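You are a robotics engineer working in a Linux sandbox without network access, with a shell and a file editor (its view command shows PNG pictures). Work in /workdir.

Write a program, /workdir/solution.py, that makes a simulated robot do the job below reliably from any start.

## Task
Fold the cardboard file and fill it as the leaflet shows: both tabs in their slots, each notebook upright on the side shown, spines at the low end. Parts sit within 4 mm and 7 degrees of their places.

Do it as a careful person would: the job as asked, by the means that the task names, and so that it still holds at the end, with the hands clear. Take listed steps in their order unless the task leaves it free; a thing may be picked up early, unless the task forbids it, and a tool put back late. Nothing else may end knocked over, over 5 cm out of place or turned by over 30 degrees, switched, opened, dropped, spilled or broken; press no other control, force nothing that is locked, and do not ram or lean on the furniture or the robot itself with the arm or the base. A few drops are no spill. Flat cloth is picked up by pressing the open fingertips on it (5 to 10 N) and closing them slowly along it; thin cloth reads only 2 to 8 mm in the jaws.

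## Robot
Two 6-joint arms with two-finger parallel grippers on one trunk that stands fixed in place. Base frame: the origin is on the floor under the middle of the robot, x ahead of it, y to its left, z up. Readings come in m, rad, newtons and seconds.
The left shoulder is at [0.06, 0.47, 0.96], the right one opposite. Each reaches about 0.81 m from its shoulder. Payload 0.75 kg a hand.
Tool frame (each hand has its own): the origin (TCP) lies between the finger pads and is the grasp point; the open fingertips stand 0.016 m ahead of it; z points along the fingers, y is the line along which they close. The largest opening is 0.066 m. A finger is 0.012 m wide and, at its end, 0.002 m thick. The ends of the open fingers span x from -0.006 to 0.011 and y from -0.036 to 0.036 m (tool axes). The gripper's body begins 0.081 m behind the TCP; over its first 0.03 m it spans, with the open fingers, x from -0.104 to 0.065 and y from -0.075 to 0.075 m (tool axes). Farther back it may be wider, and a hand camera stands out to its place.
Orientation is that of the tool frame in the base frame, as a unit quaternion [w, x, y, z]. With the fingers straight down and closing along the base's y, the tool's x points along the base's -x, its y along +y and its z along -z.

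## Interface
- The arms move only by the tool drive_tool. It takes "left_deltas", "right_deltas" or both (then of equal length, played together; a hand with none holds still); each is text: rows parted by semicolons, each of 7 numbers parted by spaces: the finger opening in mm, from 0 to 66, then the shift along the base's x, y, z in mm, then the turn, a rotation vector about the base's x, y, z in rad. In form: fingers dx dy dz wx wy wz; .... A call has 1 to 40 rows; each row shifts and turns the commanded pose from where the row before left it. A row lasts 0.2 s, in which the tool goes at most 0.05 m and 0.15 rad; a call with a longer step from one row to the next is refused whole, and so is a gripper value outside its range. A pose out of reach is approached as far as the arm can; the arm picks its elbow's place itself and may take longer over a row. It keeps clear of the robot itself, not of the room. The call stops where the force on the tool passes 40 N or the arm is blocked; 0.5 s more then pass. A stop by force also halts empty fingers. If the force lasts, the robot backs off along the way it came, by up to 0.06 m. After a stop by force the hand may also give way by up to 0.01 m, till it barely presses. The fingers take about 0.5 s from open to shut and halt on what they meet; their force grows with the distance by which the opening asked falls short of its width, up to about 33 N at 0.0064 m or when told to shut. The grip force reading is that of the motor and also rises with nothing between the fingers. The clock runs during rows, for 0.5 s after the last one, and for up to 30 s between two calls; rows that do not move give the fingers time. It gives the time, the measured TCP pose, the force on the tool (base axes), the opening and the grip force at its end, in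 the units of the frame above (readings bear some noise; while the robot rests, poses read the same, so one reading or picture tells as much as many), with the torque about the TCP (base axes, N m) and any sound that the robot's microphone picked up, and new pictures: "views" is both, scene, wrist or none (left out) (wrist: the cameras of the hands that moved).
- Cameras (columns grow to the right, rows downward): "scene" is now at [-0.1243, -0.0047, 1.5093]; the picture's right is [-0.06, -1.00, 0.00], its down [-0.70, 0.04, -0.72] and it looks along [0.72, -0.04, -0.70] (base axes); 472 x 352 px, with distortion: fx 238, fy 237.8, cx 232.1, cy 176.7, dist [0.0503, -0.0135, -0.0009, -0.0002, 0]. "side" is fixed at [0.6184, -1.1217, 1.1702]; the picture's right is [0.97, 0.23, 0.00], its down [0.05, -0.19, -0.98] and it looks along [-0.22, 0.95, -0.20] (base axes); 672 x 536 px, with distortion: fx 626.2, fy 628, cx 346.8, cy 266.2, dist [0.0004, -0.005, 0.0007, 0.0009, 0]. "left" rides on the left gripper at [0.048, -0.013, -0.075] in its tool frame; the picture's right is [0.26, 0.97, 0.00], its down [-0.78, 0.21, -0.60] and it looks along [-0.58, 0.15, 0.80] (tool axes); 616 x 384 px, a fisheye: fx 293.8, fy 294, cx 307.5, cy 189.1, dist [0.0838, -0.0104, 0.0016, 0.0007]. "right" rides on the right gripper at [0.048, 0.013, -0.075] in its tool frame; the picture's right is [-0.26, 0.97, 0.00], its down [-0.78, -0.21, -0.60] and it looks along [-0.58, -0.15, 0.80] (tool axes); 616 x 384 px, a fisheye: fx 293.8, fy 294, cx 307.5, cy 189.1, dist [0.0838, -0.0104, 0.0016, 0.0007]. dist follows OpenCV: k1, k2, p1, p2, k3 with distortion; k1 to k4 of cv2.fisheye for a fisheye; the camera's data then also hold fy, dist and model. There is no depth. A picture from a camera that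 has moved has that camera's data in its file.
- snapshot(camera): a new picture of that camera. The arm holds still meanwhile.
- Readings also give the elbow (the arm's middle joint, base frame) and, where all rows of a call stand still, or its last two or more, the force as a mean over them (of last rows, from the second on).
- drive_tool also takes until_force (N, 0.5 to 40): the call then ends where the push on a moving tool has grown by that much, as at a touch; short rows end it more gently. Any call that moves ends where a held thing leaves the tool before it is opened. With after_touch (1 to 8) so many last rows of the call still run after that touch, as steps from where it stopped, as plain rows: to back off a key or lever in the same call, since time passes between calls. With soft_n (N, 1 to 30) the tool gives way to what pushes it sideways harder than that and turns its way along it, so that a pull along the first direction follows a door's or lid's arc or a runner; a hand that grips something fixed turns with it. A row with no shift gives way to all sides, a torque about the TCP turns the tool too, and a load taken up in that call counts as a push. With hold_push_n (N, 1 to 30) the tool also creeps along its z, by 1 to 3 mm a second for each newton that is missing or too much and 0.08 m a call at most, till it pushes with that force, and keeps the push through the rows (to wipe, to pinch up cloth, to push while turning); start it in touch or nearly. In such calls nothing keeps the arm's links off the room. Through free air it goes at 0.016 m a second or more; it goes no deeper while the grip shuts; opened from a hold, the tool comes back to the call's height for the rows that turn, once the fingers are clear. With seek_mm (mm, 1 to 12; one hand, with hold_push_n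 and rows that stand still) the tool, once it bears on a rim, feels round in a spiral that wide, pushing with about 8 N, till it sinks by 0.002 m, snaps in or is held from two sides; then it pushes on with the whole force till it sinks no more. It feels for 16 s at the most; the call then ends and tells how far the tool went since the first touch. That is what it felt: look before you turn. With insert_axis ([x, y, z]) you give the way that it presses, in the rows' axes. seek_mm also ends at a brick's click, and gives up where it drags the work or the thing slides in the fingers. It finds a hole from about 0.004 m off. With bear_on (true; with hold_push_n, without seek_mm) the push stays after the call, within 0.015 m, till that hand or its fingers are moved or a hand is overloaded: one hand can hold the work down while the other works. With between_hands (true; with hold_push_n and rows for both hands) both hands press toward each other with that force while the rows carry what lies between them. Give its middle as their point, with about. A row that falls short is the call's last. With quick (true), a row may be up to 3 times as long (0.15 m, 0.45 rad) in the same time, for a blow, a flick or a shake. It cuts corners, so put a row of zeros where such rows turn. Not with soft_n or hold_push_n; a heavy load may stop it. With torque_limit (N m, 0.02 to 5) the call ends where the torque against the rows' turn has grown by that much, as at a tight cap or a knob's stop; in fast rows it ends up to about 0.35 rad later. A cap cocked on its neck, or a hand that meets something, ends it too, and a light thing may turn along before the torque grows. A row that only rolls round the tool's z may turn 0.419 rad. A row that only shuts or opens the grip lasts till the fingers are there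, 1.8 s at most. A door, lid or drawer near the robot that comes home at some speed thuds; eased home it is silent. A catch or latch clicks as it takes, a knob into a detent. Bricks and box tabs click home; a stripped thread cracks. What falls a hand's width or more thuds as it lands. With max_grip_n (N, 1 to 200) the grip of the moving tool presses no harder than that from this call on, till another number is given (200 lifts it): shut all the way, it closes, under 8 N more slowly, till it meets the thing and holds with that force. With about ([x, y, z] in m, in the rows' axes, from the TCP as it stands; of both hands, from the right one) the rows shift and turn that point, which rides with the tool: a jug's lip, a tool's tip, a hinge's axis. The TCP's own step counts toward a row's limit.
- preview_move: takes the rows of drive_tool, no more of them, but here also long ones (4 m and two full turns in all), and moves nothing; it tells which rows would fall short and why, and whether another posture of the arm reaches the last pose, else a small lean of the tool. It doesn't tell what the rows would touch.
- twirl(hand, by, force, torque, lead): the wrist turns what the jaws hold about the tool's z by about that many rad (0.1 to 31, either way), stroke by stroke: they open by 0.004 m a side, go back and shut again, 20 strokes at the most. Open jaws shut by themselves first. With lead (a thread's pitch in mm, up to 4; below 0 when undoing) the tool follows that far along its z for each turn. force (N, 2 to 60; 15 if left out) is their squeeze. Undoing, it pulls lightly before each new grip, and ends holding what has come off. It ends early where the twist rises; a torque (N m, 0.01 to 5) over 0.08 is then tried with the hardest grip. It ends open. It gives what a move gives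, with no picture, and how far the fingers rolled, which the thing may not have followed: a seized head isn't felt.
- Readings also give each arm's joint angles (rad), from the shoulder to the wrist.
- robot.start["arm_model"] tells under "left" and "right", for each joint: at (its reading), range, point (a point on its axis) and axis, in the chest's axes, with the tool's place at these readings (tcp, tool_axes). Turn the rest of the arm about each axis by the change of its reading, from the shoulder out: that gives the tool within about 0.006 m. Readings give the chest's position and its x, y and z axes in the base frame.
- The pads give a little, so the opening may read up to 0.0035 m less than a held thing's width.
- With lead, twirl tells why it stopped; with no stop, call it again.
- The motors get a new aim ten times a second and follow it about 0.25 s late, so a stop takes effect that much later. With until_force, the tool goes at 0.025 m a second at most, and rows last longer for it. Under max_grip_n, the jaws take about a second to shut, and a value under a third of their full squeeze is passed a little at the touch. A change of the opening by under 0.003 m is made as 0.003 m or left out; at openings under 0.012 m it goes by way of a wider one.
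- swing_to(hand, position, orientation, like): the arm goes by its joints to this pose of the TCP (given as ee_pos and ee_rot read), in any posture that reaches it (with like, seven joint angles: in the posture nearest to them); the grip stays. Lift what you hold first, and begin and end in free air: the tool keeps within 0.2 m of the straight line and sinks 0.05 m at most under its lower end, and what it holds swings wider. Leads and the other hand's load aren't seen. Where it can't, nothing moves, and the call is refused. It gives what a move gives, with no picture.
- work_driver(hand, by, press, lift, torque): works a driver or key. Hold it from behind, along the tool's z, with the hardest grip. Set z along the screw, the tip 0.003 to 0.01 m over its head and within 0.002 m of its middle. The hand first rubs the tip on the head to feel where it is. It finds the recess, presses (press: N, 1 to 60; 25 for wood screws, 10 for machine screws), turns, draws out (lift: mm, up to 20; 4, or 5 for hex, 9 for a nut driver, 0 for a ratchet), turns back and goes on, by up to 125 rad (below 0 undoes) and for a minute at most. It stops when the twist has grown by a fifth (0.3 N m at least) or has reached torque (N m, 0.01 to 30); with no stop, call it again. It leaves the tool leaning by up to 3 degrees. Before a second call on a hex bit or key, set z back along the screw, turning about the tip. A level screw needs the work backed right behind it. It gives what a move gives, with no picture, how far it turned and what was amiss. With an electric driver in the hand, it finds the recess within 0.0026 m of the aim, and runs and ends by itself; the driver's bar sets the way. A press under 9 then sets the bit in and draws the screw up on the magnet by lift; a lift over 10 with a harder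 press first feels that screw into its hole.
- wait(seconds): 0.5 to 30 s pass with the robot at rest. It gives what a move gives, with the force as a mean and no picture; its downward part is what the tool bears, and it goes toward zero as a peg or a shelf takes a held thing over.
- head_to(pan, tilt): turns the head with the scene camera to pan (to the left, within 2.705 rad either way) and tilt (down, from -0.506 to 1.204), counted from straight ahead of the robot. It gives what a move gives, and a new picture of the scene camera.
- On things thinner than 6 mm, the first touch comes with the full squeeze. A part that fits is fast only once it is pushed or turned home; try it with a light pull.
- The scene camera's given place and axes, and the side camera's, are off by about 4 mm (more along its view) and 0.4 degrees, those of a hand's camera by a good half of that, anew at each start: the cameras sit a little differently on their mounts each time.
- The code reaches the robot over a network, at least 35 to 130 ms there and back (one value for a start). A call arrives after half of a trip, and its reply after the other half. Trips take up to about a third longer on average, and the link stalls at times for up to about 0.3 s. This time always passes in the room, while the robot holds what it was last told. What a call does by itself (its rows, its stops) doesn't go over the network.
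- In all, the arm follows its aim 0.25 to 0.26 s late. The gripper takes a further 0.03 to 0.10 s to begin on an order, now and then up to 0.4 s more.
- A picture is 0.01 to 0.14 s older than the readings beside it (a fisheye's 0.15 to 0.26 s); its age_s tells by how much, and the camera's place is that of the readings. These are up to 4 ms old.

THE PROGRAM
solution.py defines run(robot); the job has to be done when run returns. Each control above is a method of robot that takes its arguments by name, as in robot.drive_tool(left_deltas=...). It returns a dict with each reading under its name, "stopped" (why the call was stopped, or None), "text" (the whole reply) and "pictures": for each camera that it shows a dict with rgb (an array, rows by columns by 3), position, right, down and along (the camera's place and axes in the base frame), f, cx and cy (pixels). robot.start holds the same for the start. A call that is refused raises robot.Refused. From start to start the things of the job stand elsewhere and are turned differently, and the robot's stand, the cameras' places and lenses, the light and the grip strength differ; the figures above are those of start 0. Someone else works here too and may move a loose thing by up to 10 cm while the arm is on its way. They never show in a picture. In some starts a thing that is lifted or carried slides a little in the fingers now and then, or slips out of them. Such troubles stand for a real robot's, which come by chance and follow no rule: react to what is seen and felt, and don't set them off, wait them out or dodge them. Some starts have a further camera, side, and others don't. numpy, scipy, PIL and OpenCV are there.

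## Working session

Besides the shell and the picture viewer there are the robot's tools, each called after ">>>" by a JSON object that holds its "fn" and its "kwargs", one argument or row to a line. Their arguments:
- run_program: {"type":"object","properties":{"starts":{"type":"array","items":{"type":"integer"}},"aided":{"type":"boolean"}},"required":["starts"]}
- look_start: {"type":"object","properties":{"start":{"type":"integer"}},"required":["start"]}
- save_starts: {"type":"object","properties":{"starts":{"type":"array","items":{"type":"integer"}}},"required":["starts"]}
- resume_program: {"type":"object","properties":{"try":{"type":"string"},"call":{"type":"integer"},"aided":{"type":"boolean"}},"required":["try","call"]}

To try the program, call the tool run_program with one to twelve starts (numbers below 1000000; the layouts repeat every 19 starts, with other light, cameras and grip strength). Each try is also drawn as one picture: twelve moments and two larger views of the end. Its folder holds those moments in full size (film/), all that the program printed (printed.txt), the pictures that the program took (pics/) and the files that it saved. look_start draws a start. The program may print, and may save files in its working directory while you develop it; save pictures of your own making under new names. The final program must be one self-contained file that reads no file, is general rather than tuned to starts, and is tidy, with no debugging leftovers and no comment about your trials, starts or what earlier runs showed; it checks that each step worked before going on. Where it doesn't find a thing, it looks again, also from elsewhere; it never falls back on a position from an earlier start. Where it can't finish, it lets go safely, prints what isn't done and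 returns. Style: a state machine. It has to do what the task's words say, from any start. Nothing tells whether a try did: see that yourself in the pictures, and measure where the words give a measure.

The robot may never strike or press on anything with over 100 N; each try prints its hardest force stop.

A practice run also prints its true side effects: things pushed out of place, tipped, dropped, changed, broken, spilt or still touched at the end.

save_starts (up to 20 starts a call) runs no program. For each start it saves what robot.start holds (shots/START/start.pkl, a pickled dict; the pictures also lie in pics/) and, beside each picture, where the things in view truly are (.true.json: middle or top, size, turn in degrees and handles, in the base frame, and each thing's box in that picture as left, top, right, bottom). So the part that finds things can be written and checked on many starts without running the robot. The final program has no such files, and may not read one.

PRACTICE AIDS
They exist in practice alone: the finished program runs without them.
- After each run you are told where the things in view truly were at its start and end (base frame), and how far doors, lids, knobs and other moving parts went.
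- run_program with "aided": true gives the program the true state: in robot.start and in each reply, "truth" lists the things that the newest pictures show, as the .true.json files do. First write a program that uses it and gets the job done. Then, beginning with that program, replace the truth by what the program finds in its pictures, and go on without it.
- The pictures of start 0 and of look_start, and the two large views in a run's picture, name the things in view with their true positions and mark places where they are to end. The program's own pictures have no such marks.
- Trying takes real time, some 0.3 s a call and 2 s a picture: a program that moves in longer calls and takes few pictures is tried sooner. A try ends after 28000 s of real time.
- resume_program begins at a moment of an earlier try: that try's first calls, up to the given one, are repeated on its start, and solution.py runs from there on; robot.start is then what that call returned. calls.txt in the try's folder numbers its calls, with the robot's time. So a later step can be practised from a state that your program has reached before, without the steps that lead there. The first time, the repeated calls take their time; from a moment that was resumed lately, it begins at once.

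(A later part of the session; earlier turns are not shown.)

```bash
cd /workdir && cat src/10_base.py src/20_kin.py src/30_card.py
```

```text
"""Fold the cardboard file and stand both notebooks in it, as the leaflet shows.

Lengths are in mm, joint angles in rad, the angles of the card in degrees.
"""
import re
from collections import Counter, namedtuple
from copy import copy
from functools import partial

import cv2
import numpy as np
from scipy.ndimage import binary_dilation, binary_opening, gaussian_filter, label, map_coordinates
from scipy.spatial.transform import Rotation

TABLE = 740.0
X, Y, Z = np.eye(3)
HERE = np.eye(4)


class Trouble(Exception):
    """A step could not be done or did not work."""


class Lost(Trouble):
    """The file has to be searched for."""


# ---------------------------------------------------------------- geometry

def unit(v):
    v = np.asarray(v, float)
    return v / np.maximum(np.linalg.norm(v, axis=-1, keepdims=True), 1e-12)


def cs(degrees):
    return np.array([np.cos(np.radians(degrees)), np.sin(np.radians(degrees))])


def rotation(vector):
    vector = np.asarray(vector, float)
    return Rotation.from_rotvec(vector.reshape(-1, 3)).as_matrix().reshape(*vector.shape, 3)


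def turn_between(a, b):
    return Rotation.from_matrix(b[:3, :3] @ a[:3, :3].T).as_rotvec()


def pose(axes=np.eye(3), origin=(0, 0, 0)):
    axes, origin = np.asarray(axes, float), np.asarray(origin, float)
    out = np.zeros(np.broadcast_shapes(axes.shape[:-2], origin.shape[:-1]) + (4, 4))
    out[..., :3, :3], out[..., :3, 3], out[..., 3, 3] = axes, origin, 1
    return out


def shift(x=0.0, y=0.0, z=0.0):
    return pose(origin=(x, y, z))


def inverse(frame):
    return np.linalg.inv(frame)


def carry(frame, points):
    """Points (n, 3) or one point of a frame, or of many frames, in the parent's axes."""
    points = np.asarray(points, float)
    if points.ndim == 1:
        return frame[..., :3, :3] @ points + frame[..., :3, 3]
    return points @ np.swapaxes(frame[..., :3, :3], -1, -2) + frame[..., None, :3, 3]


def hinge(point, axis, degrees):
    axes = rotation(np.multiply.outer(np.radians(degrees), np.asarray(axis, float)))
    return pose(axes, point - axes @ np.asarray(point, float))


def twist(v):
    return pose(rotation(v[3:]), v[:3])


def untwist(frame):
    return np.r_[frame[:3, 3], turn_between(HERE, frame)]


def on_table(spot):
    """The frame of a thing that stands at x, y and is turned by so many degrees."""
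    spot = np.asarray(spot, float)
    origin = np.stack([spot[..., 0], spot[..., 1], spot[..., 0] * 0 + TABLE], -1)
    return pose(rotation(np.multiply.outer(np.radians(spot[..., 2]), Z)), origin)


def spot_of(frame):
    return np.stack([frame[..., 0, 3], frame[..., 1, 3], np.degrees(np.arctan2(frame[..., 1, 0], frame[..., 0, 0]))], -1)


def spot_way(start, goals):
    way = goals - start
    way[..., 2] = (way[..., 2] + 180) % 360 - 180
    return way


def spot_distance(start, goals):
    return np.linalg.norm(spot_way(start, goals) * (1, 1, 2), axis=-1)


def grid(*ranges):
    return np.stack(np.meshgrid(*ranges, indexing='ij'), -1).reshape(-1, len(ranges))


def blend(a, b, t):
    axes = rotation(np.multiply.outer(t, turn_between(a, b))) @ a[:3, :3]
    return pose(axes, a[:3, 3] + np.multiply.outer(t, b[:3, 3] - a[:3, 3]))


def fill_in(start, goals, step, angle):
    """The poses after start, through the goals, at most a step and an angle apart."""
    path = []
    for goal in goals:
        far = np.linalg.norm(goal[:3, 3] - start[:3, 3]) / step
        n = max(1, int(np.ceil(max(far, np.linalg.norm(turn_between(start, goal)) / angle))))
        path.extend(blend(start, goal, np.arange(1, n + 1) / n))
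        start = goal
    return path


def box_distance(points, frame, half):
    out = abs(frame[:3, :3].T @ points.reshape(-1, 3).T - (frame[:3, 3] @ frame[:3, :3])[:, None]) - half[:, None]
    return (np.sqrt((np.maximum(out, 0) ** 2).sum(0)) + np.minimum(out.max(0), 0)).reshape(points.shape[:-1])


# -------------------------------------------------------------- kinematics

SHOULDER = {'left': np.array([60., 470, 960]), 'right': np.array([60., -470, 960])}
SENSE = {'left': np.array([-1., 1, 1, -1, 1, -1]), 'right': np.ones(6)}
LOWEST = np.array([-3.05, -1.815, 0.035, -3.05, -1.83, -3.05])
HIGHEST = np.array([3.05, 1.22, 3.106, 3.05, 2.199, 3.05])
UPPER_ARM, KINK, FOREARM, HAND = np.hypot(300, 60), np.arctan2(60, 300), 300.0, 199.7


def chain(side, joints):
    """The tool's pose, and each joint's axis and a point on it."""
    q = joints * SENSE[side]
    turns = rotation(q[:, None] * [Z, Y, Y, Z, Y, Z])
    r = [turns[0]]
    for turn in turns[1:]:
        r.append(r[-1] @ turn)
    elbow = SHOULDER[side] + r[1] @ [60, 0, 300]
    wrist = elbow + FOREARM * r[2][:, 2]
    axes = np.array([Z, r[0][:, 1], r[0][:, 1], r[2][:, 2], r[3][:, 1], r[4][:, 2]])
    points = np.array([SHOULDER[side], SHOULDER[side], elbow, wrist, wrist, wrist])
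    return pose(r[5], wrist + HAND * r[5][:, 2]), axes * SENSE[side][:, None], points


def forward(side, joints):
    return chain(side, joints)[0]


def jacobian(side, joints):
    tool, axes, points = chain(side, joints)
    return np.cross(axes, tool[:3, 3] - points).T


def weight_torque(side, joints):
    """What the arm's own weight asks of each joint, in N m."""
    tool, axes, points = chain(side, joints)
    masses = ((2, 0.6 * points[2] + 0.4 * points[1], 0.8), (3, (points[3] + points[2]) / 2, 0.75),
              (6, carry(tool, (-15, 0, -130)), 0.9))
    torque = np.zeros(6)
    for n, at, kg in masses:
        torque[:n] += (axes[:n] * np.cross(at - points[:n], -9.81e-3 * kg * Z)).sum(1)
    return torque


def bend(reach, height):
    """Shoulder and elbow angles that put the wrist so far from the shoulder."""
    cosine = (reach ** 2 + height ** 2 - UPPER_ARM ** 2 - FOREARM ** 2) / (2 * UPPER_ARM * FOREARM)
    elbow = np.arccos(np.clip(cosine, -1, 1))
    lean = np.arctan2(reach, height) - np.arctan2(FOREARM * np.sin(elbow), UPPER_ARM + FOREARM * np.cos(elbow))
    return lean - KINK, elbow + KINK


def solve(side, tools):
    """Joint angles for tool poses, for both postures of the wrist: (2, ..., 6)."""
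    axes = tools[..., :3, :3]
    wrist = tools[..., :3, 3] - HAND * axes[..., 2] - SHOULDER[side]
    pan = np.arctan2(wrist[..., 1], wrist[..., 0])
    lean, elbow = bend(np.hypot(wrist[..., 0], wrist[..., 1]), wrist[..., 2])
    c1, s1, c, s = np.cos(pan), np.sin(pan), np.cos(lean + elbow), np.sin(lean + elbow)
    rows = [[c1 * c, s1 * c, -s], [-s1, c1, 0 * s], [c1 * s, s1 * s, c]]
    w = np.stack([np.stack(row, -1) for row in rows], -2) @ axes
    pitch = np.arccos(np.clip(w[..., 2, 2], -1, 1))
    return SENSE[side] * np.stack([np.stack(
        [pan, lean, elbow, np.arctan2(k * w[..., 1, 2], k * w[..., 0, 2]), k * pitch,
         np.arctan2(k * w[..., 2, 1], -k * w[..., 2, 0])], -1) for k in (1, -1)])


# ---------------------------------------------------------------- the file
# Its frame: the origin under the middle of the floor, x to the tall end, y to the second side.
# Its state: x, y and turn on the table, then the angle of each crease.

FIRST, SECOND, LOW, TALL = -1, 1, -1, 1
CARD = 3.0
Panel = namedtuple('Panel', 'parent point axis outline')
WALL_X = {TALL: (97.2, 218.1, 225.0, 343.8), LOW: (97.2, 155.4, 162.2, 218.3)}
EAR_X, EAR_TIP, SIDE_Y = 94.0, 121.5, 31.5


def band(x0, x1, w0, w1):
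    return np.array([(x0, -w0), (x1, -w1), (x1, w1), (x0, w0)])


def side_top(x):
    return min(152.7, 89.3 + (x + EAR_X) * 63.4 / 152.5)


def cut_blank():
    panels = {'floor': Panel(None, None, None, band(-97.2, 97.2, SIDE_Y, SIDE_Y))}
    for s in (FIRST, SECOND):
        outline = [(-EAR_X, SIDE_Y), (-EAR_X, 89.3), (58.5, 152.7), (EAR_X, 152.7), (EAR_X, SIDE_Y)]
        panels['side', s] = Panel('floor', (0, s * SIDE_Y, CARD / 2), s * X, np.array(outline) * (1, s))
        for e, root, tip in ((LOW, 87.5, 75.5), (TALL, 149.5, 138.7)):
            outline = [(EAR_X, 35), (EAR_X, root), (EAR_TIP, tip), (EAR_TIP, 39), (EAR_TIP - 4, 35)]
            panels['ear', s, e] = Panel(('side', s), (e * EAR_X, 0, CARD / 2), -e * Y, np.array(outline) * (e, s))
    for e, x in WALL_X.items():
        parent = 'floor'
        for i, (part, w0, w1) in enumerate((('outer', 33, 33), ('top', 28.7, 28.7), ('inner', 28.8, 25.6))):
            panels[part, e] = Panel(parent, (e * x[i], 0, CARD / 2), -e * Y, band(e * x[i], e * x[i + 1], w0, w1))
            parent = part, e
    return panels


PANELS = cut_blank()
NUMBER = {name: i for i, name in enumerate(PANELS)}
SLOT = {name: i + 2 for name, i in NUMBER.items() if i}


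def lineage(name):
    return [] if name == 'floor' else lineage(PANELS[name].parent) + [name]


def altered(state, changes):
    state = np.array(state, float)
    for name, angle in changes.items():
        state[SLOT[name]] = angle
    return state


def strip_angles(state, e):
    return state[[SLOT[part, e] for part in ('outer', 'top', 'inner')]]


def curled_over(state, e):
    return strip_angles(state, e)[1:].sum() > 66


def latched(state, e):
    outer, top, inner = strip_angles(state, e)
    return outer > 74 and outer + top + inner > 250


def panel_frame(name, state):
    """Takes a point of the flat blank to where this panel has it, in the file's frame."""
    frame = HERE
    for link in lineage(name):
        frame = frame @ hinge(PANELS[link].point, PANELS[link].axis, state[..., SLOT[link]])
    return frame


def panel_frames(state):
    """The frames of all panels in the base frame: (..., panels, 4, 4)."""
    frames = {'floor': on_table(state[..., :3])}
    for name, slot in SLOT.items():
        panel = PANELS[name]
        frames[name] = frames[panel.parent] @ hinge(panel.point, panel.axis, state[..., slot])
    return np.stack(list(frames.values()), -3)


def edges_of(outline):
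    """Start, direction, outward normal and length of each edge of a convex outline."""
    for a, b in zip(outline, np.roll(outline, -1, 0)):
        along = unit(b - a)
        out = np.array([along[1], -along[0]])
        yield a, along, out * np.sign(out @ (a - outline.mean(0))), np.linalg.norm(b - a)


def model_blank(spacing=4.0):
    """Points along all edges with their outward normals and panels, and the faces of each panel."""
    points, normals, owners, faces = [], [], [], []
    for i, panel in enumerate(PANELS.values()):
        planes = [(0, 0, -1, 0), (0, 0, 1, -CARD)]
        for a, along, out, length in edges_of(panel.outline):
            planes.append((*out, 0, -out @ a))
            n = int((length - 3) / spacing)
            for t in (np.arange(n) - (n - 1) / 2) * spacing + length / 2:
                points.append((*(a + t * along), CARD / 2))
                normals.append((*out, 0))
                owners.append(i)
        faces.append((planes + planes[2:])[:7])
    return np.array(points), np.array(normals), np.array(owners), np.array(faces, float)


EDGE_POINTS, EDGE_NORMALS, EDGE_PANEL, FACES = model_blank()
MOVED_BY = np.array([[link in lineage(name) for link in SLOT] for name in PANELS])
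HINGE_POINTS = np.array([PANELS[name].point for name in SLOT])
HINGE_AXES = np.array([PANELS[name].axis for name in SLOT])


def each(frames, points, w=1):
    """Row by row, points (w=1) or directions (w=0) carried by their own frames."""
    return (frames[..., :3, :3] @ points[..., None])[..., 0] + w * frames[..., :3, 3]


def shape_of(state):
    """Points all over the file, in its own frame."""
    return each(panel_frames(np.r_[0, 0, 0, state[3:]])[EDGE_PANEL], EDGE_POINTS)[::7] - TABLE * Z


def card_distance(state, points):
    """How far points of the base frame are from each panel: (..., panels)."""
    planes = FACES @ inverse(panel_frames(state))
    out = np.maximum(np.tensordot(points, planes[..., :3], (-1, -1)) + planes[..., 3], 0)
    return np.hypot(out[..., :2].max(-1), out[..., 2:].max(-1))


def cast(frames, eye, rays):
    """The first panel that each unit ray meets (-1 for none), and how far away."""
    planes = (FACES @ inverse(frames)).reshape(-1, 4)
    slope = (planes[:, :3] @ rays.T).reshape(len(PANELS), 7, -1)
    t = -(planes @ np.append(eye, 1)).reshape(-1, 7, 1) / np.where(slope == 0, 1e-9, slope)
    enter, leave = np.where(slope < 0, t, 0).max(1), np.where(slope >= 0, t, np.inf).min(1)
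    depth = np.where(enter < leave, enter, np.inf)
    return np.where(np.isfinite(depth.min(0)), depth.argmin(0), -1), depth.min(0)


FREE_EDGE = (card_distance(np.zeros(15), EDGE_POINTS + TABLE * Z) < 0.5).sum(1) == 1


class Contour(namedtuple('Contour', 'points across rim panel outer')):
    """Points round the faces that show; rim is the width of the cut beside them, outer ones have no card behind."""

    def only(self, which):
        return Contour(*[part[which] for part in self])


def contour(state, eye):
    frames = panel_frames(state)
    own = frames[EDGE_PANEL]
    points, out, face = each(own, EDGE_POINTS), each(own, EDGE_NORMALS, 0), own[:, :3, 2]
    face = face * np.sign((face * (eye - points)).sum(1))[:, None]
    across = unit(np.cross(np.cross(face, out), points - eye))
    across *= np.sign((across * out).sum(1))[:, None]
    points, rim = points + CARD / 2 * face, CARD * np.maximum(-(across * face).sum(1), 0)
    far = np.linalg.norm(points - eye, axis=1)
    _, depth = cast(frames, eye, unit(points - 0.3 * across - eye))
    behind, depth_behind = cast(frames, eye, unit(points + (rim + np.where(FREE_EDGE, 3, 1))[:, None] * across - eye))
    inner = FREE_EDGE & (behind != EDGE_PANEL) & (depth_behind > far + 6)
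    edge = Contour(points + (rim * ~FREE_EDGE)[:, None] * across, across, rim * FREE_EDGE, EDGE_PANEL, behind < 0)
    return edge.only((depth > far - 5) & (edge.outer | inner))


def state_slopes(state, edge):
    """How far each edge point moves across itself for a unit change of each figure of the state."""
    frames = panel_frames(state)
    pivots = np.vstack([frames[0, :3, 3], each(frames[1:], HINGE_POINTS)])
    axes = np.vstack([Z, each(frames[1:], HINGE_AXES, 0)])
    slopes = np.radians(turning(edge, axes, pivots))
    slopes[:, 1:] *= MOVED_BY[edge.panel]
    return np.hstack([edge.across[:, :2], slopes])


def turning(edge, axes, pivots):
    return (np.cross(axes, edge.points[:, None] - pivots) * edge.across[:, None]).sum(-1)
```

```bash
cd /workdir && cat src/40_view.py src/45_fit.py src/50_room.py
```

```text
# ---------------------------------------------------------------- pictures

OPEN_FINGERS = [np.array([(0, 108), (224, 88), (230, 130), (128, 384), (0, 384)]),
                np.array([(376, 165), (396, 136), (505, 208), (616, 242), (616, 384), (406, 384)])]


def camera_place(picture):
    axes = np.array([picture['right'], picture['down'], picture['along']]).T
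    return pose(axes, 1000 * np.array(picture['position']))


def free_of_fingers(side):
    mask = np.ones((384, 616), np.uint8)
    cv2.fillPoly(mask, OPEN_FINGERS, 0)
    return mask if side == 'left' else mask[:, ::-1]


class View:
    """A picture as maps of brightness and colour, with the place of its camera."""

    def __init__(self, picture, place, usable=None):
        self.lens, self.place, self.rgb = picture, place, picture['rgb']
        red, green, blue = np.moveaxis(np.log(self.rgb.astype(np.float32) + 10), 2, 0)
        self.light, self.blue = gaussian_filter((red + green + blue) / 3, 0.6), gaussian_filter(blue, 0.6)
        self.redness, self.yellowness = gaussian_filter(red - green, 0.8), gaussian_filter(green - blue, 0.8)
        self.warmth = 0.7 * self.redness + self.yellowness
        self.usable = np.ones(self.light.shape, np.uint8) if usable is None else usable
        self.card, self.boxes = np.ones_like(self.light), []

    def balance(self, middle):
        """Take the table round some point for grey. What is warmer, or too bright to tell, may be card."""
        pixels = self.project(np.insert(middle + grid(*[np.arange(-300, 301, 10)] * 2), 2, TABLE, 1))
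        pixels = pixels[self.shows(pixels)]
        if len(pixels) > 20:
            grey = pixels[np.argsort(self.read(self.warmth, pixels))[len(pixels) // 4:len(pixels) * 9 // 20]]
            for image in (self.redness, self.yellowness, self.warmth):
                image -= np.median(self.read(image, grey))
            self.card = np.clip((self.warmth - 0.02) / 0.05, self.rgb.max(2) > 247, 1)
        return self

    def but(self, **changes):
        other = copy(self)
        vars(other).update(changes)
        return other

    def seeing(self, image):
        """The same view for an outline inside which some map is higher than outside."""
        return self.but(light=np.zeros_like(image), warmth=image / 1.5, card=np.ones_like(image))

    def trace(self, outline, *what):
        """An outline as it is from here, less what this view's boxes hide of it."""
        edge = outline(*what, self.eye)
        for frame, half in self.boxes:
            start, end = carry(inverse(frame), edge.points), carry(inverse(frame), self.eye)
            t = (np.array([3 - half, half - 3])[:, None] - start) / (end - start + 1e-9)
            edge = edge.only(np.maximum(t.min(0).max(1), 0) > np.minimum(t.max(0).min(1), 1))
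        return edge

    @property
    def eye(self):
        return self.place[:3, 3]

    def project(self, points):
        return self.pixels((points - self.eye) @ self.place[:3, :3])

    def pixels(self, q):
        k, ahead = self.lens['dist'], np.maximum(q[..., 2], 1e-3)
        if self.lens['model'] == 'fisheye':
            r = np.maximum(np.hypot(q[..., 0], q[..., 1]), 1e-9)
            t = np.minimum(np.arctan2(r, q[..., 2]), 1.5)
            scale = t * np.polyval([k[3], k[2], k[1], k[0], 1], t * t) / r
            x, y = q[..., 0] * scale, q[..., 1] * scale
        else:
            a, b = np.clip(q[..., 0] / ahead, -2, 2), np.clip(q[..., 1] / ahead, -2, 2)
            r2 = a * a + b * b
            scale = np.polyval([k[4], k[1], k[0], 1], np.minimum(r2, 3))
            x = a * scale + 2 * k[2] * a * b + k[3] * (r2 + 2 * a * a)
            y = b * scale + k[2] * (r2 + 2 * b * b) + 2 * k[3] * a * b
        return np.stack([self.lens['f'] * x + self.lens['cx'], self.lens['fy'] * y + self.lens['cy']], -1)

    def shows(self, pixels):
        return self.read(self.usable, pixels, 0) > 0

    @staticmethod
    def read(image, pixels, order=1):
        return map_coordinates(image, [pixels[..., 1], pixels[..., 0]], order=order)

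    def pixel_size(self, points):
        return np.linalg.norm(points - self.eye, axis=-1) / self.lens['f']

    def profiles(self, edge, offsets):
        """The pixels on lines across the edge, at offsets of about so many pixels."""
        middle = self.project(edge.points)
        step = self.project(edge.points + edge.across * self.pixel_size(edge.points)[:, None]) - middle
        return middle[:, None] + offsets[..., None] * step[:, None]

    @staticmethod
    def strength(light, warmth, outer):
        """How much drops in light and warmth look like an edge of the card, from 0 to 1."""
        drop = np.where(outer, np.maximum(light + 1.5 * warmth, 0.5 * abs(light) + np.minimum(warmth, 0)), abs(light))
        return np.tanh(np.maximum(drop, 0) / 0.25)

    def evidence(self, edge, frames, width):
        """For each frame that may carry an outline, what speaks for each of its points within a width."""
        inside, outside = (self.project(carry(frames, edge.points + k * width * edge.across)) for k in (-1, 1))
        light, warmth = (self.read(image, inside) - self.read(image, outside) for image in (self.light, self.warmth))
        merit = (self.strength(light, warmth, edge.outer) + 0.2) * self.read(self.card, inside, 0) - 0.6
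        return merit * np.where(edge.outer, 1, 0.5) * self.shows(inside) * self.shows(outside)

    def find_edges(self, edge, reach):
        """How many pixels farther out the picture has each edge point, and how strongly (nan if out of sight)."""
        offsets = np.arange(-reach - 1.25, reach + 1.26, 0.25)
        pixels = self.profiles(edge, offsets)
        rims = self.profiles(edge, offsets + (edge.rim / self.pixel_size(edge.points))[:, None])
        lines = self.read(self.light, pixels), self.read(self.warmth, rims)
        strength = self.strength(*[line[:, :-10] - line[:, 10:] for line in lines], edge.outer[:, None])
        strength *= 0.2 + 0.8 * self.read(self.card, self.profiles(edge, offsets[5:-5] - 2.5), 0)
        best = (strength * (1 - 0.15 * (offsets[5:-5] / reach) ** 2)).argmax(1)
        peak = strength[np.arange(len(best)), best] * (best > 0) * (best < strength.shape[1] - 1)
        return offsets[5:-5][best], np.where(self.shows(pixels).all(1), peak, np.nan)

    def slopes(self, edge, frame):
        """How many pixels each edge point moves for a twist about a frame."""
        axes = frame[:3, :3]
        return np.hstack([edge.across @ axes, turning(edge, axes.T, frame[:3, 3])]) / self.pixel_size(edge.points)[:, None]


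def straight_edges(lines, frame, eye, spacing):
    """The contour of some lines in a frame; each is given by its ends and a direction that leads out."""
    points, across = [], []
    for a, b, out in lines:
        a, b = carry(frame, [a, b])
        n = max(3, int(np.linalg.norm(b - a) / spacing))
        normal = unit(np.cross(b - a, a - eye))
        points.extend(a + (np.arange(n)[:, None] + 1) / (n + 1) * (b - a))
        across.extend([normal * np.sign(normal @ frame[:3, :3] @ out)] * n)
    none = np.zeros(len(points), int)
    return Contour(np.array(points), np.array(across), none, none, none == 0)


def search_spots(merit, middle, reach, turn):
    """Spots round a middle one, the best first; their merit is asked for in ever finer steps."""
    steps = (16, 8, 4, 2) if reach > 50 else (8, 4, 2)
    offsets, turns = np.arange(-reach, reach + 1, steps[0]), np.arange(-turn, turn + 1, steps[0] * 3 / 8)
    spots = middle + grid(offsets, offsets, turns)
    for step in steps:
        if step < steps[0]:
            spots = (spots[:200, None] + step / 2 * grid((-1, 1), (-1, 1), (-3 / 8, 3 / 8))).reshape(-1, 3)
        merits = [merit(some, step) for some in np.array_split(spots, 1 + len(spots) // 3000)]
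        spots = spots[np.argsort(-np.concatenate(merits))]
    return spots


def match_outline(views, outline, spot, reach, turn):
    """Where an outline fits, the best first; it is given for its thing at one spot, as a function of the eye."""
    def merit(spots, step):
        frames = on_table(spots) @ inverse(on_table(spot))
        return sum(view.evidence(edge.only(np.flatnonzero(edge.outer)[::sparse * step // 8 + 1]), frames,
                                 0.75 * step + 1.5).sum(1) for view, edge in zip(views, edges))

    edges = [view.trace(outline) for view in views]
    sparse = max(len(edge.points) for edge in edges) // 120
    return search_spots(merit, spot, reach, turn)


def robust_step(slopes, misses, spread, scale, away=0):
    """The change that best explains the misses, of figures that are so far away from what was expected."""
    step = np.zeros(len(spread))
    for _ in range(6):
        weighted = slopes.T / (1 + ((misses - slopes @ step) / scale) ** 2)
        step = np.linalg.solve(weighted @ slopes + np.diag(spread ** -2.0), weighted @ misses - away / spread ** 2)
    return step


def snap(views, outline, frame, spread, reaches=(8, 6, 4, 3, 3)):
    """Draw a rigid outline onto the edges in the pictures, by a twist about a frame.

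    Gives where that takes the frame, the slopes of the points that then fit, and their share of those in sight.
    """
    change = np.zeros(6)
    for reach in reaches:
        found = []
        for view in views:
            view = view.but(place=frame @ inverse(frame @ twist(change)) @ view.place)
            edge = view.trace(outline)
            found.append((view.slopes(edge, frame), *view.find_edges(edge, reach)))
        slopes, misses, peaks = map(np.concatenate, zip(*found))
        change += robust_step(slopes[peaks > 0.25], misses[peaks > 0.25], spread, max(0.5, reach / 6), change)
    good = (peaks > 0.25) & (abs(misses) < 1.3)
    return frame @ twist(change), slopes[good], good.sum() / max(np.isfinite(peaks).sum(), 30)


def freedom(mm, degrees):
    return np.r_[np.broadcast_to(mm, 3), np.radians(np.broadcast_to(degrees, 3))]



# -------------------------------------------------------- finding the file

def support(views, state):
    """For each panel, how many of its edge points the pictures should show, and how many of them they do."""
    counts = np.zeros((2, len(PANELS)))
    for view in views:
        edge = view.trace(contour, state)
        peaks = view.find_edges(edge, 2.5)[1]
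        weights = np.where(edge.outer, 1, 0.5) * np.isfinite(peaks)
        counts += [np.bincount(edge.panel, w, len(PANELS)) for w in (weights, weights * np.clip(np.nan_to_num(peaks) / 0.5, 0, 1))]
    return counts


def borne_out(views, state):
    shown, found = support(views, state).sum(1)
    return found / max(shown, 100)


def likely_states(views, state, reach, turn):
    """The state with the file moved to the two different spots where its outline fits best."""
    spots = match_outline(views, partial(contour, state), state[:3], reach, turn)
    return [np.r_[spot, state[3:]] for spot in (spots[0], *spots[spot_distance(spots, spots[0]) > 20][:1])]


def bent(state, name, angle):
    """The state with one crease at an angle; the two at the top of a wall count as one."""
    if name[0] != 'top':
        return altered(state, {name: angle})
    top = min(0.9 * angle, 85)
    return altered(state, {name: top, ('inner', name[1]): angle - top})


def search_crease(views, state, name, likely):
    """Turn one crease to where the pictures bear its panels out best, with a liking for some angles."""
    panel, hanging = PANELS[name], MOVED_BY[:, SLOT[name] - 3]
    own = hanging if name[0] == 'top' else np.arange(len(PANELS)) == NUMBER[name]
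    fine, angles, merits = np.arange(-10, 10, 4 if name[0] == 'ear' else 1), [], []
    for angle in range(5, 180 if name[0] == 'top' else 90, 20):
        trial, merit = bent(state, name, angle), np.zeros((len(fine), len(PANELS)))
        parent = panel_frames(trial)[NUMBER[panel.parent]]
        turns = parent @ hinge(panel.point, panel.axis, fine) @ inverse(parent)
        for view in views:
            edge = view.trace(contour, trial)
            for part, frames in ((edge.only(hanging[edge.panel]), turns), (edge.only(~hanging[edge.panel]), HERE)):
                merit += view.evidence(part, frames, 3) @ np.eye(len(PANELS))[part.panel]
        angles.extend(angle + fine)
        merits.extend(merit[:, own | ~hanging].sum(1) + np.maximum(merit[:, hanging & ~own].sum(1), 0))
    strange = np.minimum(abs(np.subtract.outer(angles, likely)).min(1) / 20, 4 if name[0] == 'ear' else 2)
    return angles[np.argmax(merits - 6 * strange)]


def refine(views, state, spread, reaches=(6, 4, 3, 3)):
    """Draw the outline onto the edges in the pictures. Gives the state and how doubtful each figure of it stays."""
    start = state
    for reach in reaches:
        slopes, misses = [], []
        for view in views:
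            edge = view.trace(contour, state)
            miss, peaks = view.find_edges(edge, reach)
            weights = np.where(peaks > 0.25, np.where(edge.outer, 1, 0.6), 0)
            slopes.append(state_slopes(state, edge) * (weights / view.pixel_size(edge.points))[:, None])
            misses.append(miss * weights)
        slopes = np.vstack(slopes) / 2
        state = state + robust_step(slopes, np.concatenate(misses) / 2, spread, max(0.5, reach / 6), state - start)
    return state, np.sqrt(np.diag(np.linalg.inv(slopes.T @ slopes + np.diag(spread ** -2.0))))


LOOSE, RIGID = np.array([6, 6, 3] + [6] * 12), np.array([6, 6, 3] + [0.001] * 12)


def locked(state):
    """The state as latched walls allow it, and how free each of its figures is."""
    spread, squared = LOOSE.copy(), max(state[SLOT['side', s]] for s in (FIRST, SECOND)) > 80
    for e in (LOW, TALL):
        if latched(state, e):
            outer, ears = 90 if squared else 86, [('ear', s, e) for s in (FIRST, SECOND)]
            angles = {('outer', e): outer, ('top', e): 89, ('inner', e): 90, **dict.fromkeys(ears, outer - 0.5)}
            state, spread = altered(state, angles), altered(spread, dict.fromkeys(angles, 0.2 if squared else 1))
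    return state, spread


def fit_file(views, guesses, reach, turn):
    """The state that the pictures show, how doubtful its figures are, and the share of its outline that they bear out."""
    def crease(state, name):
        return state[SLOT[name]] + (state[SLOT['inner', name[1]]] if name[0] == 'top' else 0)

    def merit(state):
        shown, found = support(views, state).sum(1)
        strange = sum(min(min(abs(crease(state, name) - crease(guess, name)) for guess in guesses) / 20, 3) for name in creases)
        return found - 0.7 * shown - 2 * strange

    creases = [name for name in SLOT if name[0] != 'inner']
    starts = [refine(views, start, LOOSE)[0] for guess in guesses for start in likely_states(views, guess, reach, turn)]
    state = max(starts, key=merit)
    for name in creases:
        likely = [crease(guess, name) for guess in guesses]
        shown, found = support(views, state)[:, MOVED_BY[:, SLOT[name] - 3]].sum(1)
        if np.ptp(likely) > 4 or found < 0.85 * shown:
            angle = search_crease(views, state, name, likely)
            if abs(angle - crease(state, name)) > 3:
                state = max(state, refine(views, bent(state, name, angle), LOOSE, (4, 3))[0], key=merit)
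    state, doubt = refine(views, *locked(state), (4, 3, 2))
    return state, doubt, borne_out(views, state)

# ------------------------------------------------------------ room to move

TIP = shift(3.2, 0, 16)
FLIP = pose(rotation(np.pi * Z))
PLATFORM = (shift(-100, 0, 700), np.array([275, 620, 130]))
LEAFLET, LEAFLET_HALF = hinge((0, 0, 0), X, -28) @ shift(z=150), np.array([210, 8, 150])
RACK = np.array([164, 124, 70])
# Balls round the gripper's body, its neck and its open fingers, from the fingertips: x, y, z and radius.
BODY = np.array([(-3, -55, -111, 26), (-3, 55, -111, 26), (-3, 0, -111, 26), (-83, 0, -116, 30), (45, 0, -94, 22),
                 (-3, 0, -156, 40), (-3, 0, -216, 45)], float)
GRIPPER = np.vstack([BODY, (0, 0, -61, 20)])
SHUT_HAND = np.vstack([GRIPPER, (0, 0, -10, 20)])
OPEN_HAND = np.vstack([GRIPPER, [(0, s * y, z, r) for s in (-1, 1) for y, z, r in ((35, -6, 8), (44, -45, 18))]])


def body_balls(tips):
    """The balls of the gripper's body at some poses, either way round."""
    centres = carry(np.array([tips, tips @ FLIP]), BODY[:, :3])
    return np.concatenate([centres, centres[..., :1] * 0 + BODY[:, 3:]], -1).reshape(-1, 4)


def ball_gaps(these, those):
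    return np.linalg.norm(these[..., None, :3] - those[:, :3], axis=-1) - these[..., 3:] - those[:, 3]


class Room:
    """What stands round the file, and where the table is bare."""

    CORNER, CELL = np.array([100, -600]), 10

    def __init__(self):
        self.things = {'platform': PLATFORM}
        self.bare = np.ones((90, 140), bool)
        self.rack, self.leaflet, self.books = None, None, {}
        self.file_states, self.reserved = [], []

    def put(self, book, frame):
        self.books[book.name], self.things[book.name] = frame, standing(frame, book.size)

    def put_rack(self, spot, books):
        self.rack, self.things['rack'] = spot, standing(on_table(spot), RACK)
        for book in books:
            self.put(book, on_table(spot) @ book.slot)

    def put_leaflet(self, spot):
        self.leaflet, self.things['leaflet'] = spot, (on_table(spot) @ LEAFLET, LEAFLET_HALF)
        self.things.setdefault('wall', (on_table(spot) @ shift(y=250), np.array([500, 50, 900])))

    def without(self, *names):
        other = copy(self)
        other.things = {name: box for name, box in self.things.items() if name not in names}
        return other

    def hiding(self, book):
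        """The boxes that may hide a notebook."""
        files = [box for state in self.file_states for box in file_boxes(state)]
        return [*self.without(book.name).things.values(), *files]

    def clearance(self, points):
        return np.min([box_distance(points, *box) for box in (*self.things.values(), *self.reserved)], 0)

    def distance(self, points):
        """As clearance, but also from the table and from the file in any state that it may be in."""
        cards = [card_distance(state, points).min(-1) for state in self.file_states]
        return np.min([self.clearance(points), points[..., 2] - TABLE, *cards], 0)

    def holds(self, shape, spots, gap=14):
        """Whether the points of a shape fit at these spots: on bare table, and clear of everything."""
        points = carry(on_table(spots), shape)
        cells = np.round((points[:, shape[:, 2] < 30, :2] - self.CORNER) / self.CELL).astype(int)
        cells = np.clip(cells, 0, np.array(self.bare.shape) - 1)
        return self.bare[cells[..., 0], cells[..., 1]].all(1) & (self.clearance(points).min(1) > gap)


class Reach:
    """An arm's kinematics with the errors of this robot: of its stand, its joints and its camera's mount."""

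    SPREAD = np.array([10, 10, 5, 0.0055, 0.0055, 0.02] + [0.003] * 3 + [0.04] * 3 + [2.6] * 3 + [0.0026] * 3)

    def __init__(self, side, errors=np.zeros(18)):
        self.side, self.errors, self.offsets = side, errors, errors[6:12]
        self.stand = shift(*SHOULDER[side]) @ twist(errors[:6]) @ shift(*-SHOULDER[side])

    def tip(self, joints):
        return self.stand @ forward(self.side, joints + self.offsets) @ TIP

    def joints(self, tips):
        return solve(self.side, inverse(self.stand) @ tips @ inverse(TIP)) - self.offsets

    def gaps(self, tips, room):
        """How near the gripper and the forearm come to things and to the shoulder, and how near to the table."""
        balls = carry(tips, SHUT_HAND[:, :3])
        floor = (balls[..., :-1, 2] - TABLE - GRIPPER[:, 3]).min(-1)
        shoulder = np.linalg.norm(balls[..., :2] - SHOULDER[self.side][:2], axis=-1) - 90
        shoulder += np.maximum(balls[..., 2] - 1000, 0)
        return (np.minimum(room.clearance(balls), shoulder) - SHUT_HAND[:, 3]).min(-1), floor

    def link_gaps(self, tips, points):
        """How near some points (..., k, 3) come to the middle lines of the arm's links."""
        wrist = carry(tips @ inverse(TIP), (0, 0, -HAND)) - SHOULDER[self.side]
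        reach = np.hypot(wrist[..., :1], wrist[..., 1:2])
        lean = bend(reach, wrist[..., 2:])[0] + KINK
        elbow = UPPER_ARM * np.concatenate([np.sin(lean) * wrist[..., :2] / reach, np.cos(lean)], -1)
        links = [a + t * (b - a) for a, b in ((0, elbow), (elbow, wrist)) for t in np.linspace(0, 1, 7)]
        return np.min([np.linalg.norm(points - SHOULDER[self.side] - at[..., None, :], axis=-1).min(-1) for at in links], 0)

    def margins(self, paths, room, straightest=0.25):
        """How easily paths (n, poses, 4, 4) are followed, by flip and wrist posture; in rad, 20 mm count 0.3."""
        out = []
        for tips in (paths, paths @ FLIP):
            q = self.joints(tips)
            margin = np.minimum(0.1 + np.minimum(q - LOWEST, HIGHEST - q).min(-1), abs(q[..., 4] + self.offsets[4]))
            margin = np.minimum(margin, q[..., 2] - KINK - straightest).min(-1)
            margin[abs(np.diff(q, axis=-2)).max((-1, -2), initial=0) > 1] = -1
            fair = margin.max(0) > 0
            things, floor = self.gaps(tips[fair], room)
            margin[:, fair] = np.minimum(margin[:, fair], np.minimum(0.015 * things, 0.1 + 0.03 * floor).min(-1))
            out.append(margin)
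        return np.array(out)
```

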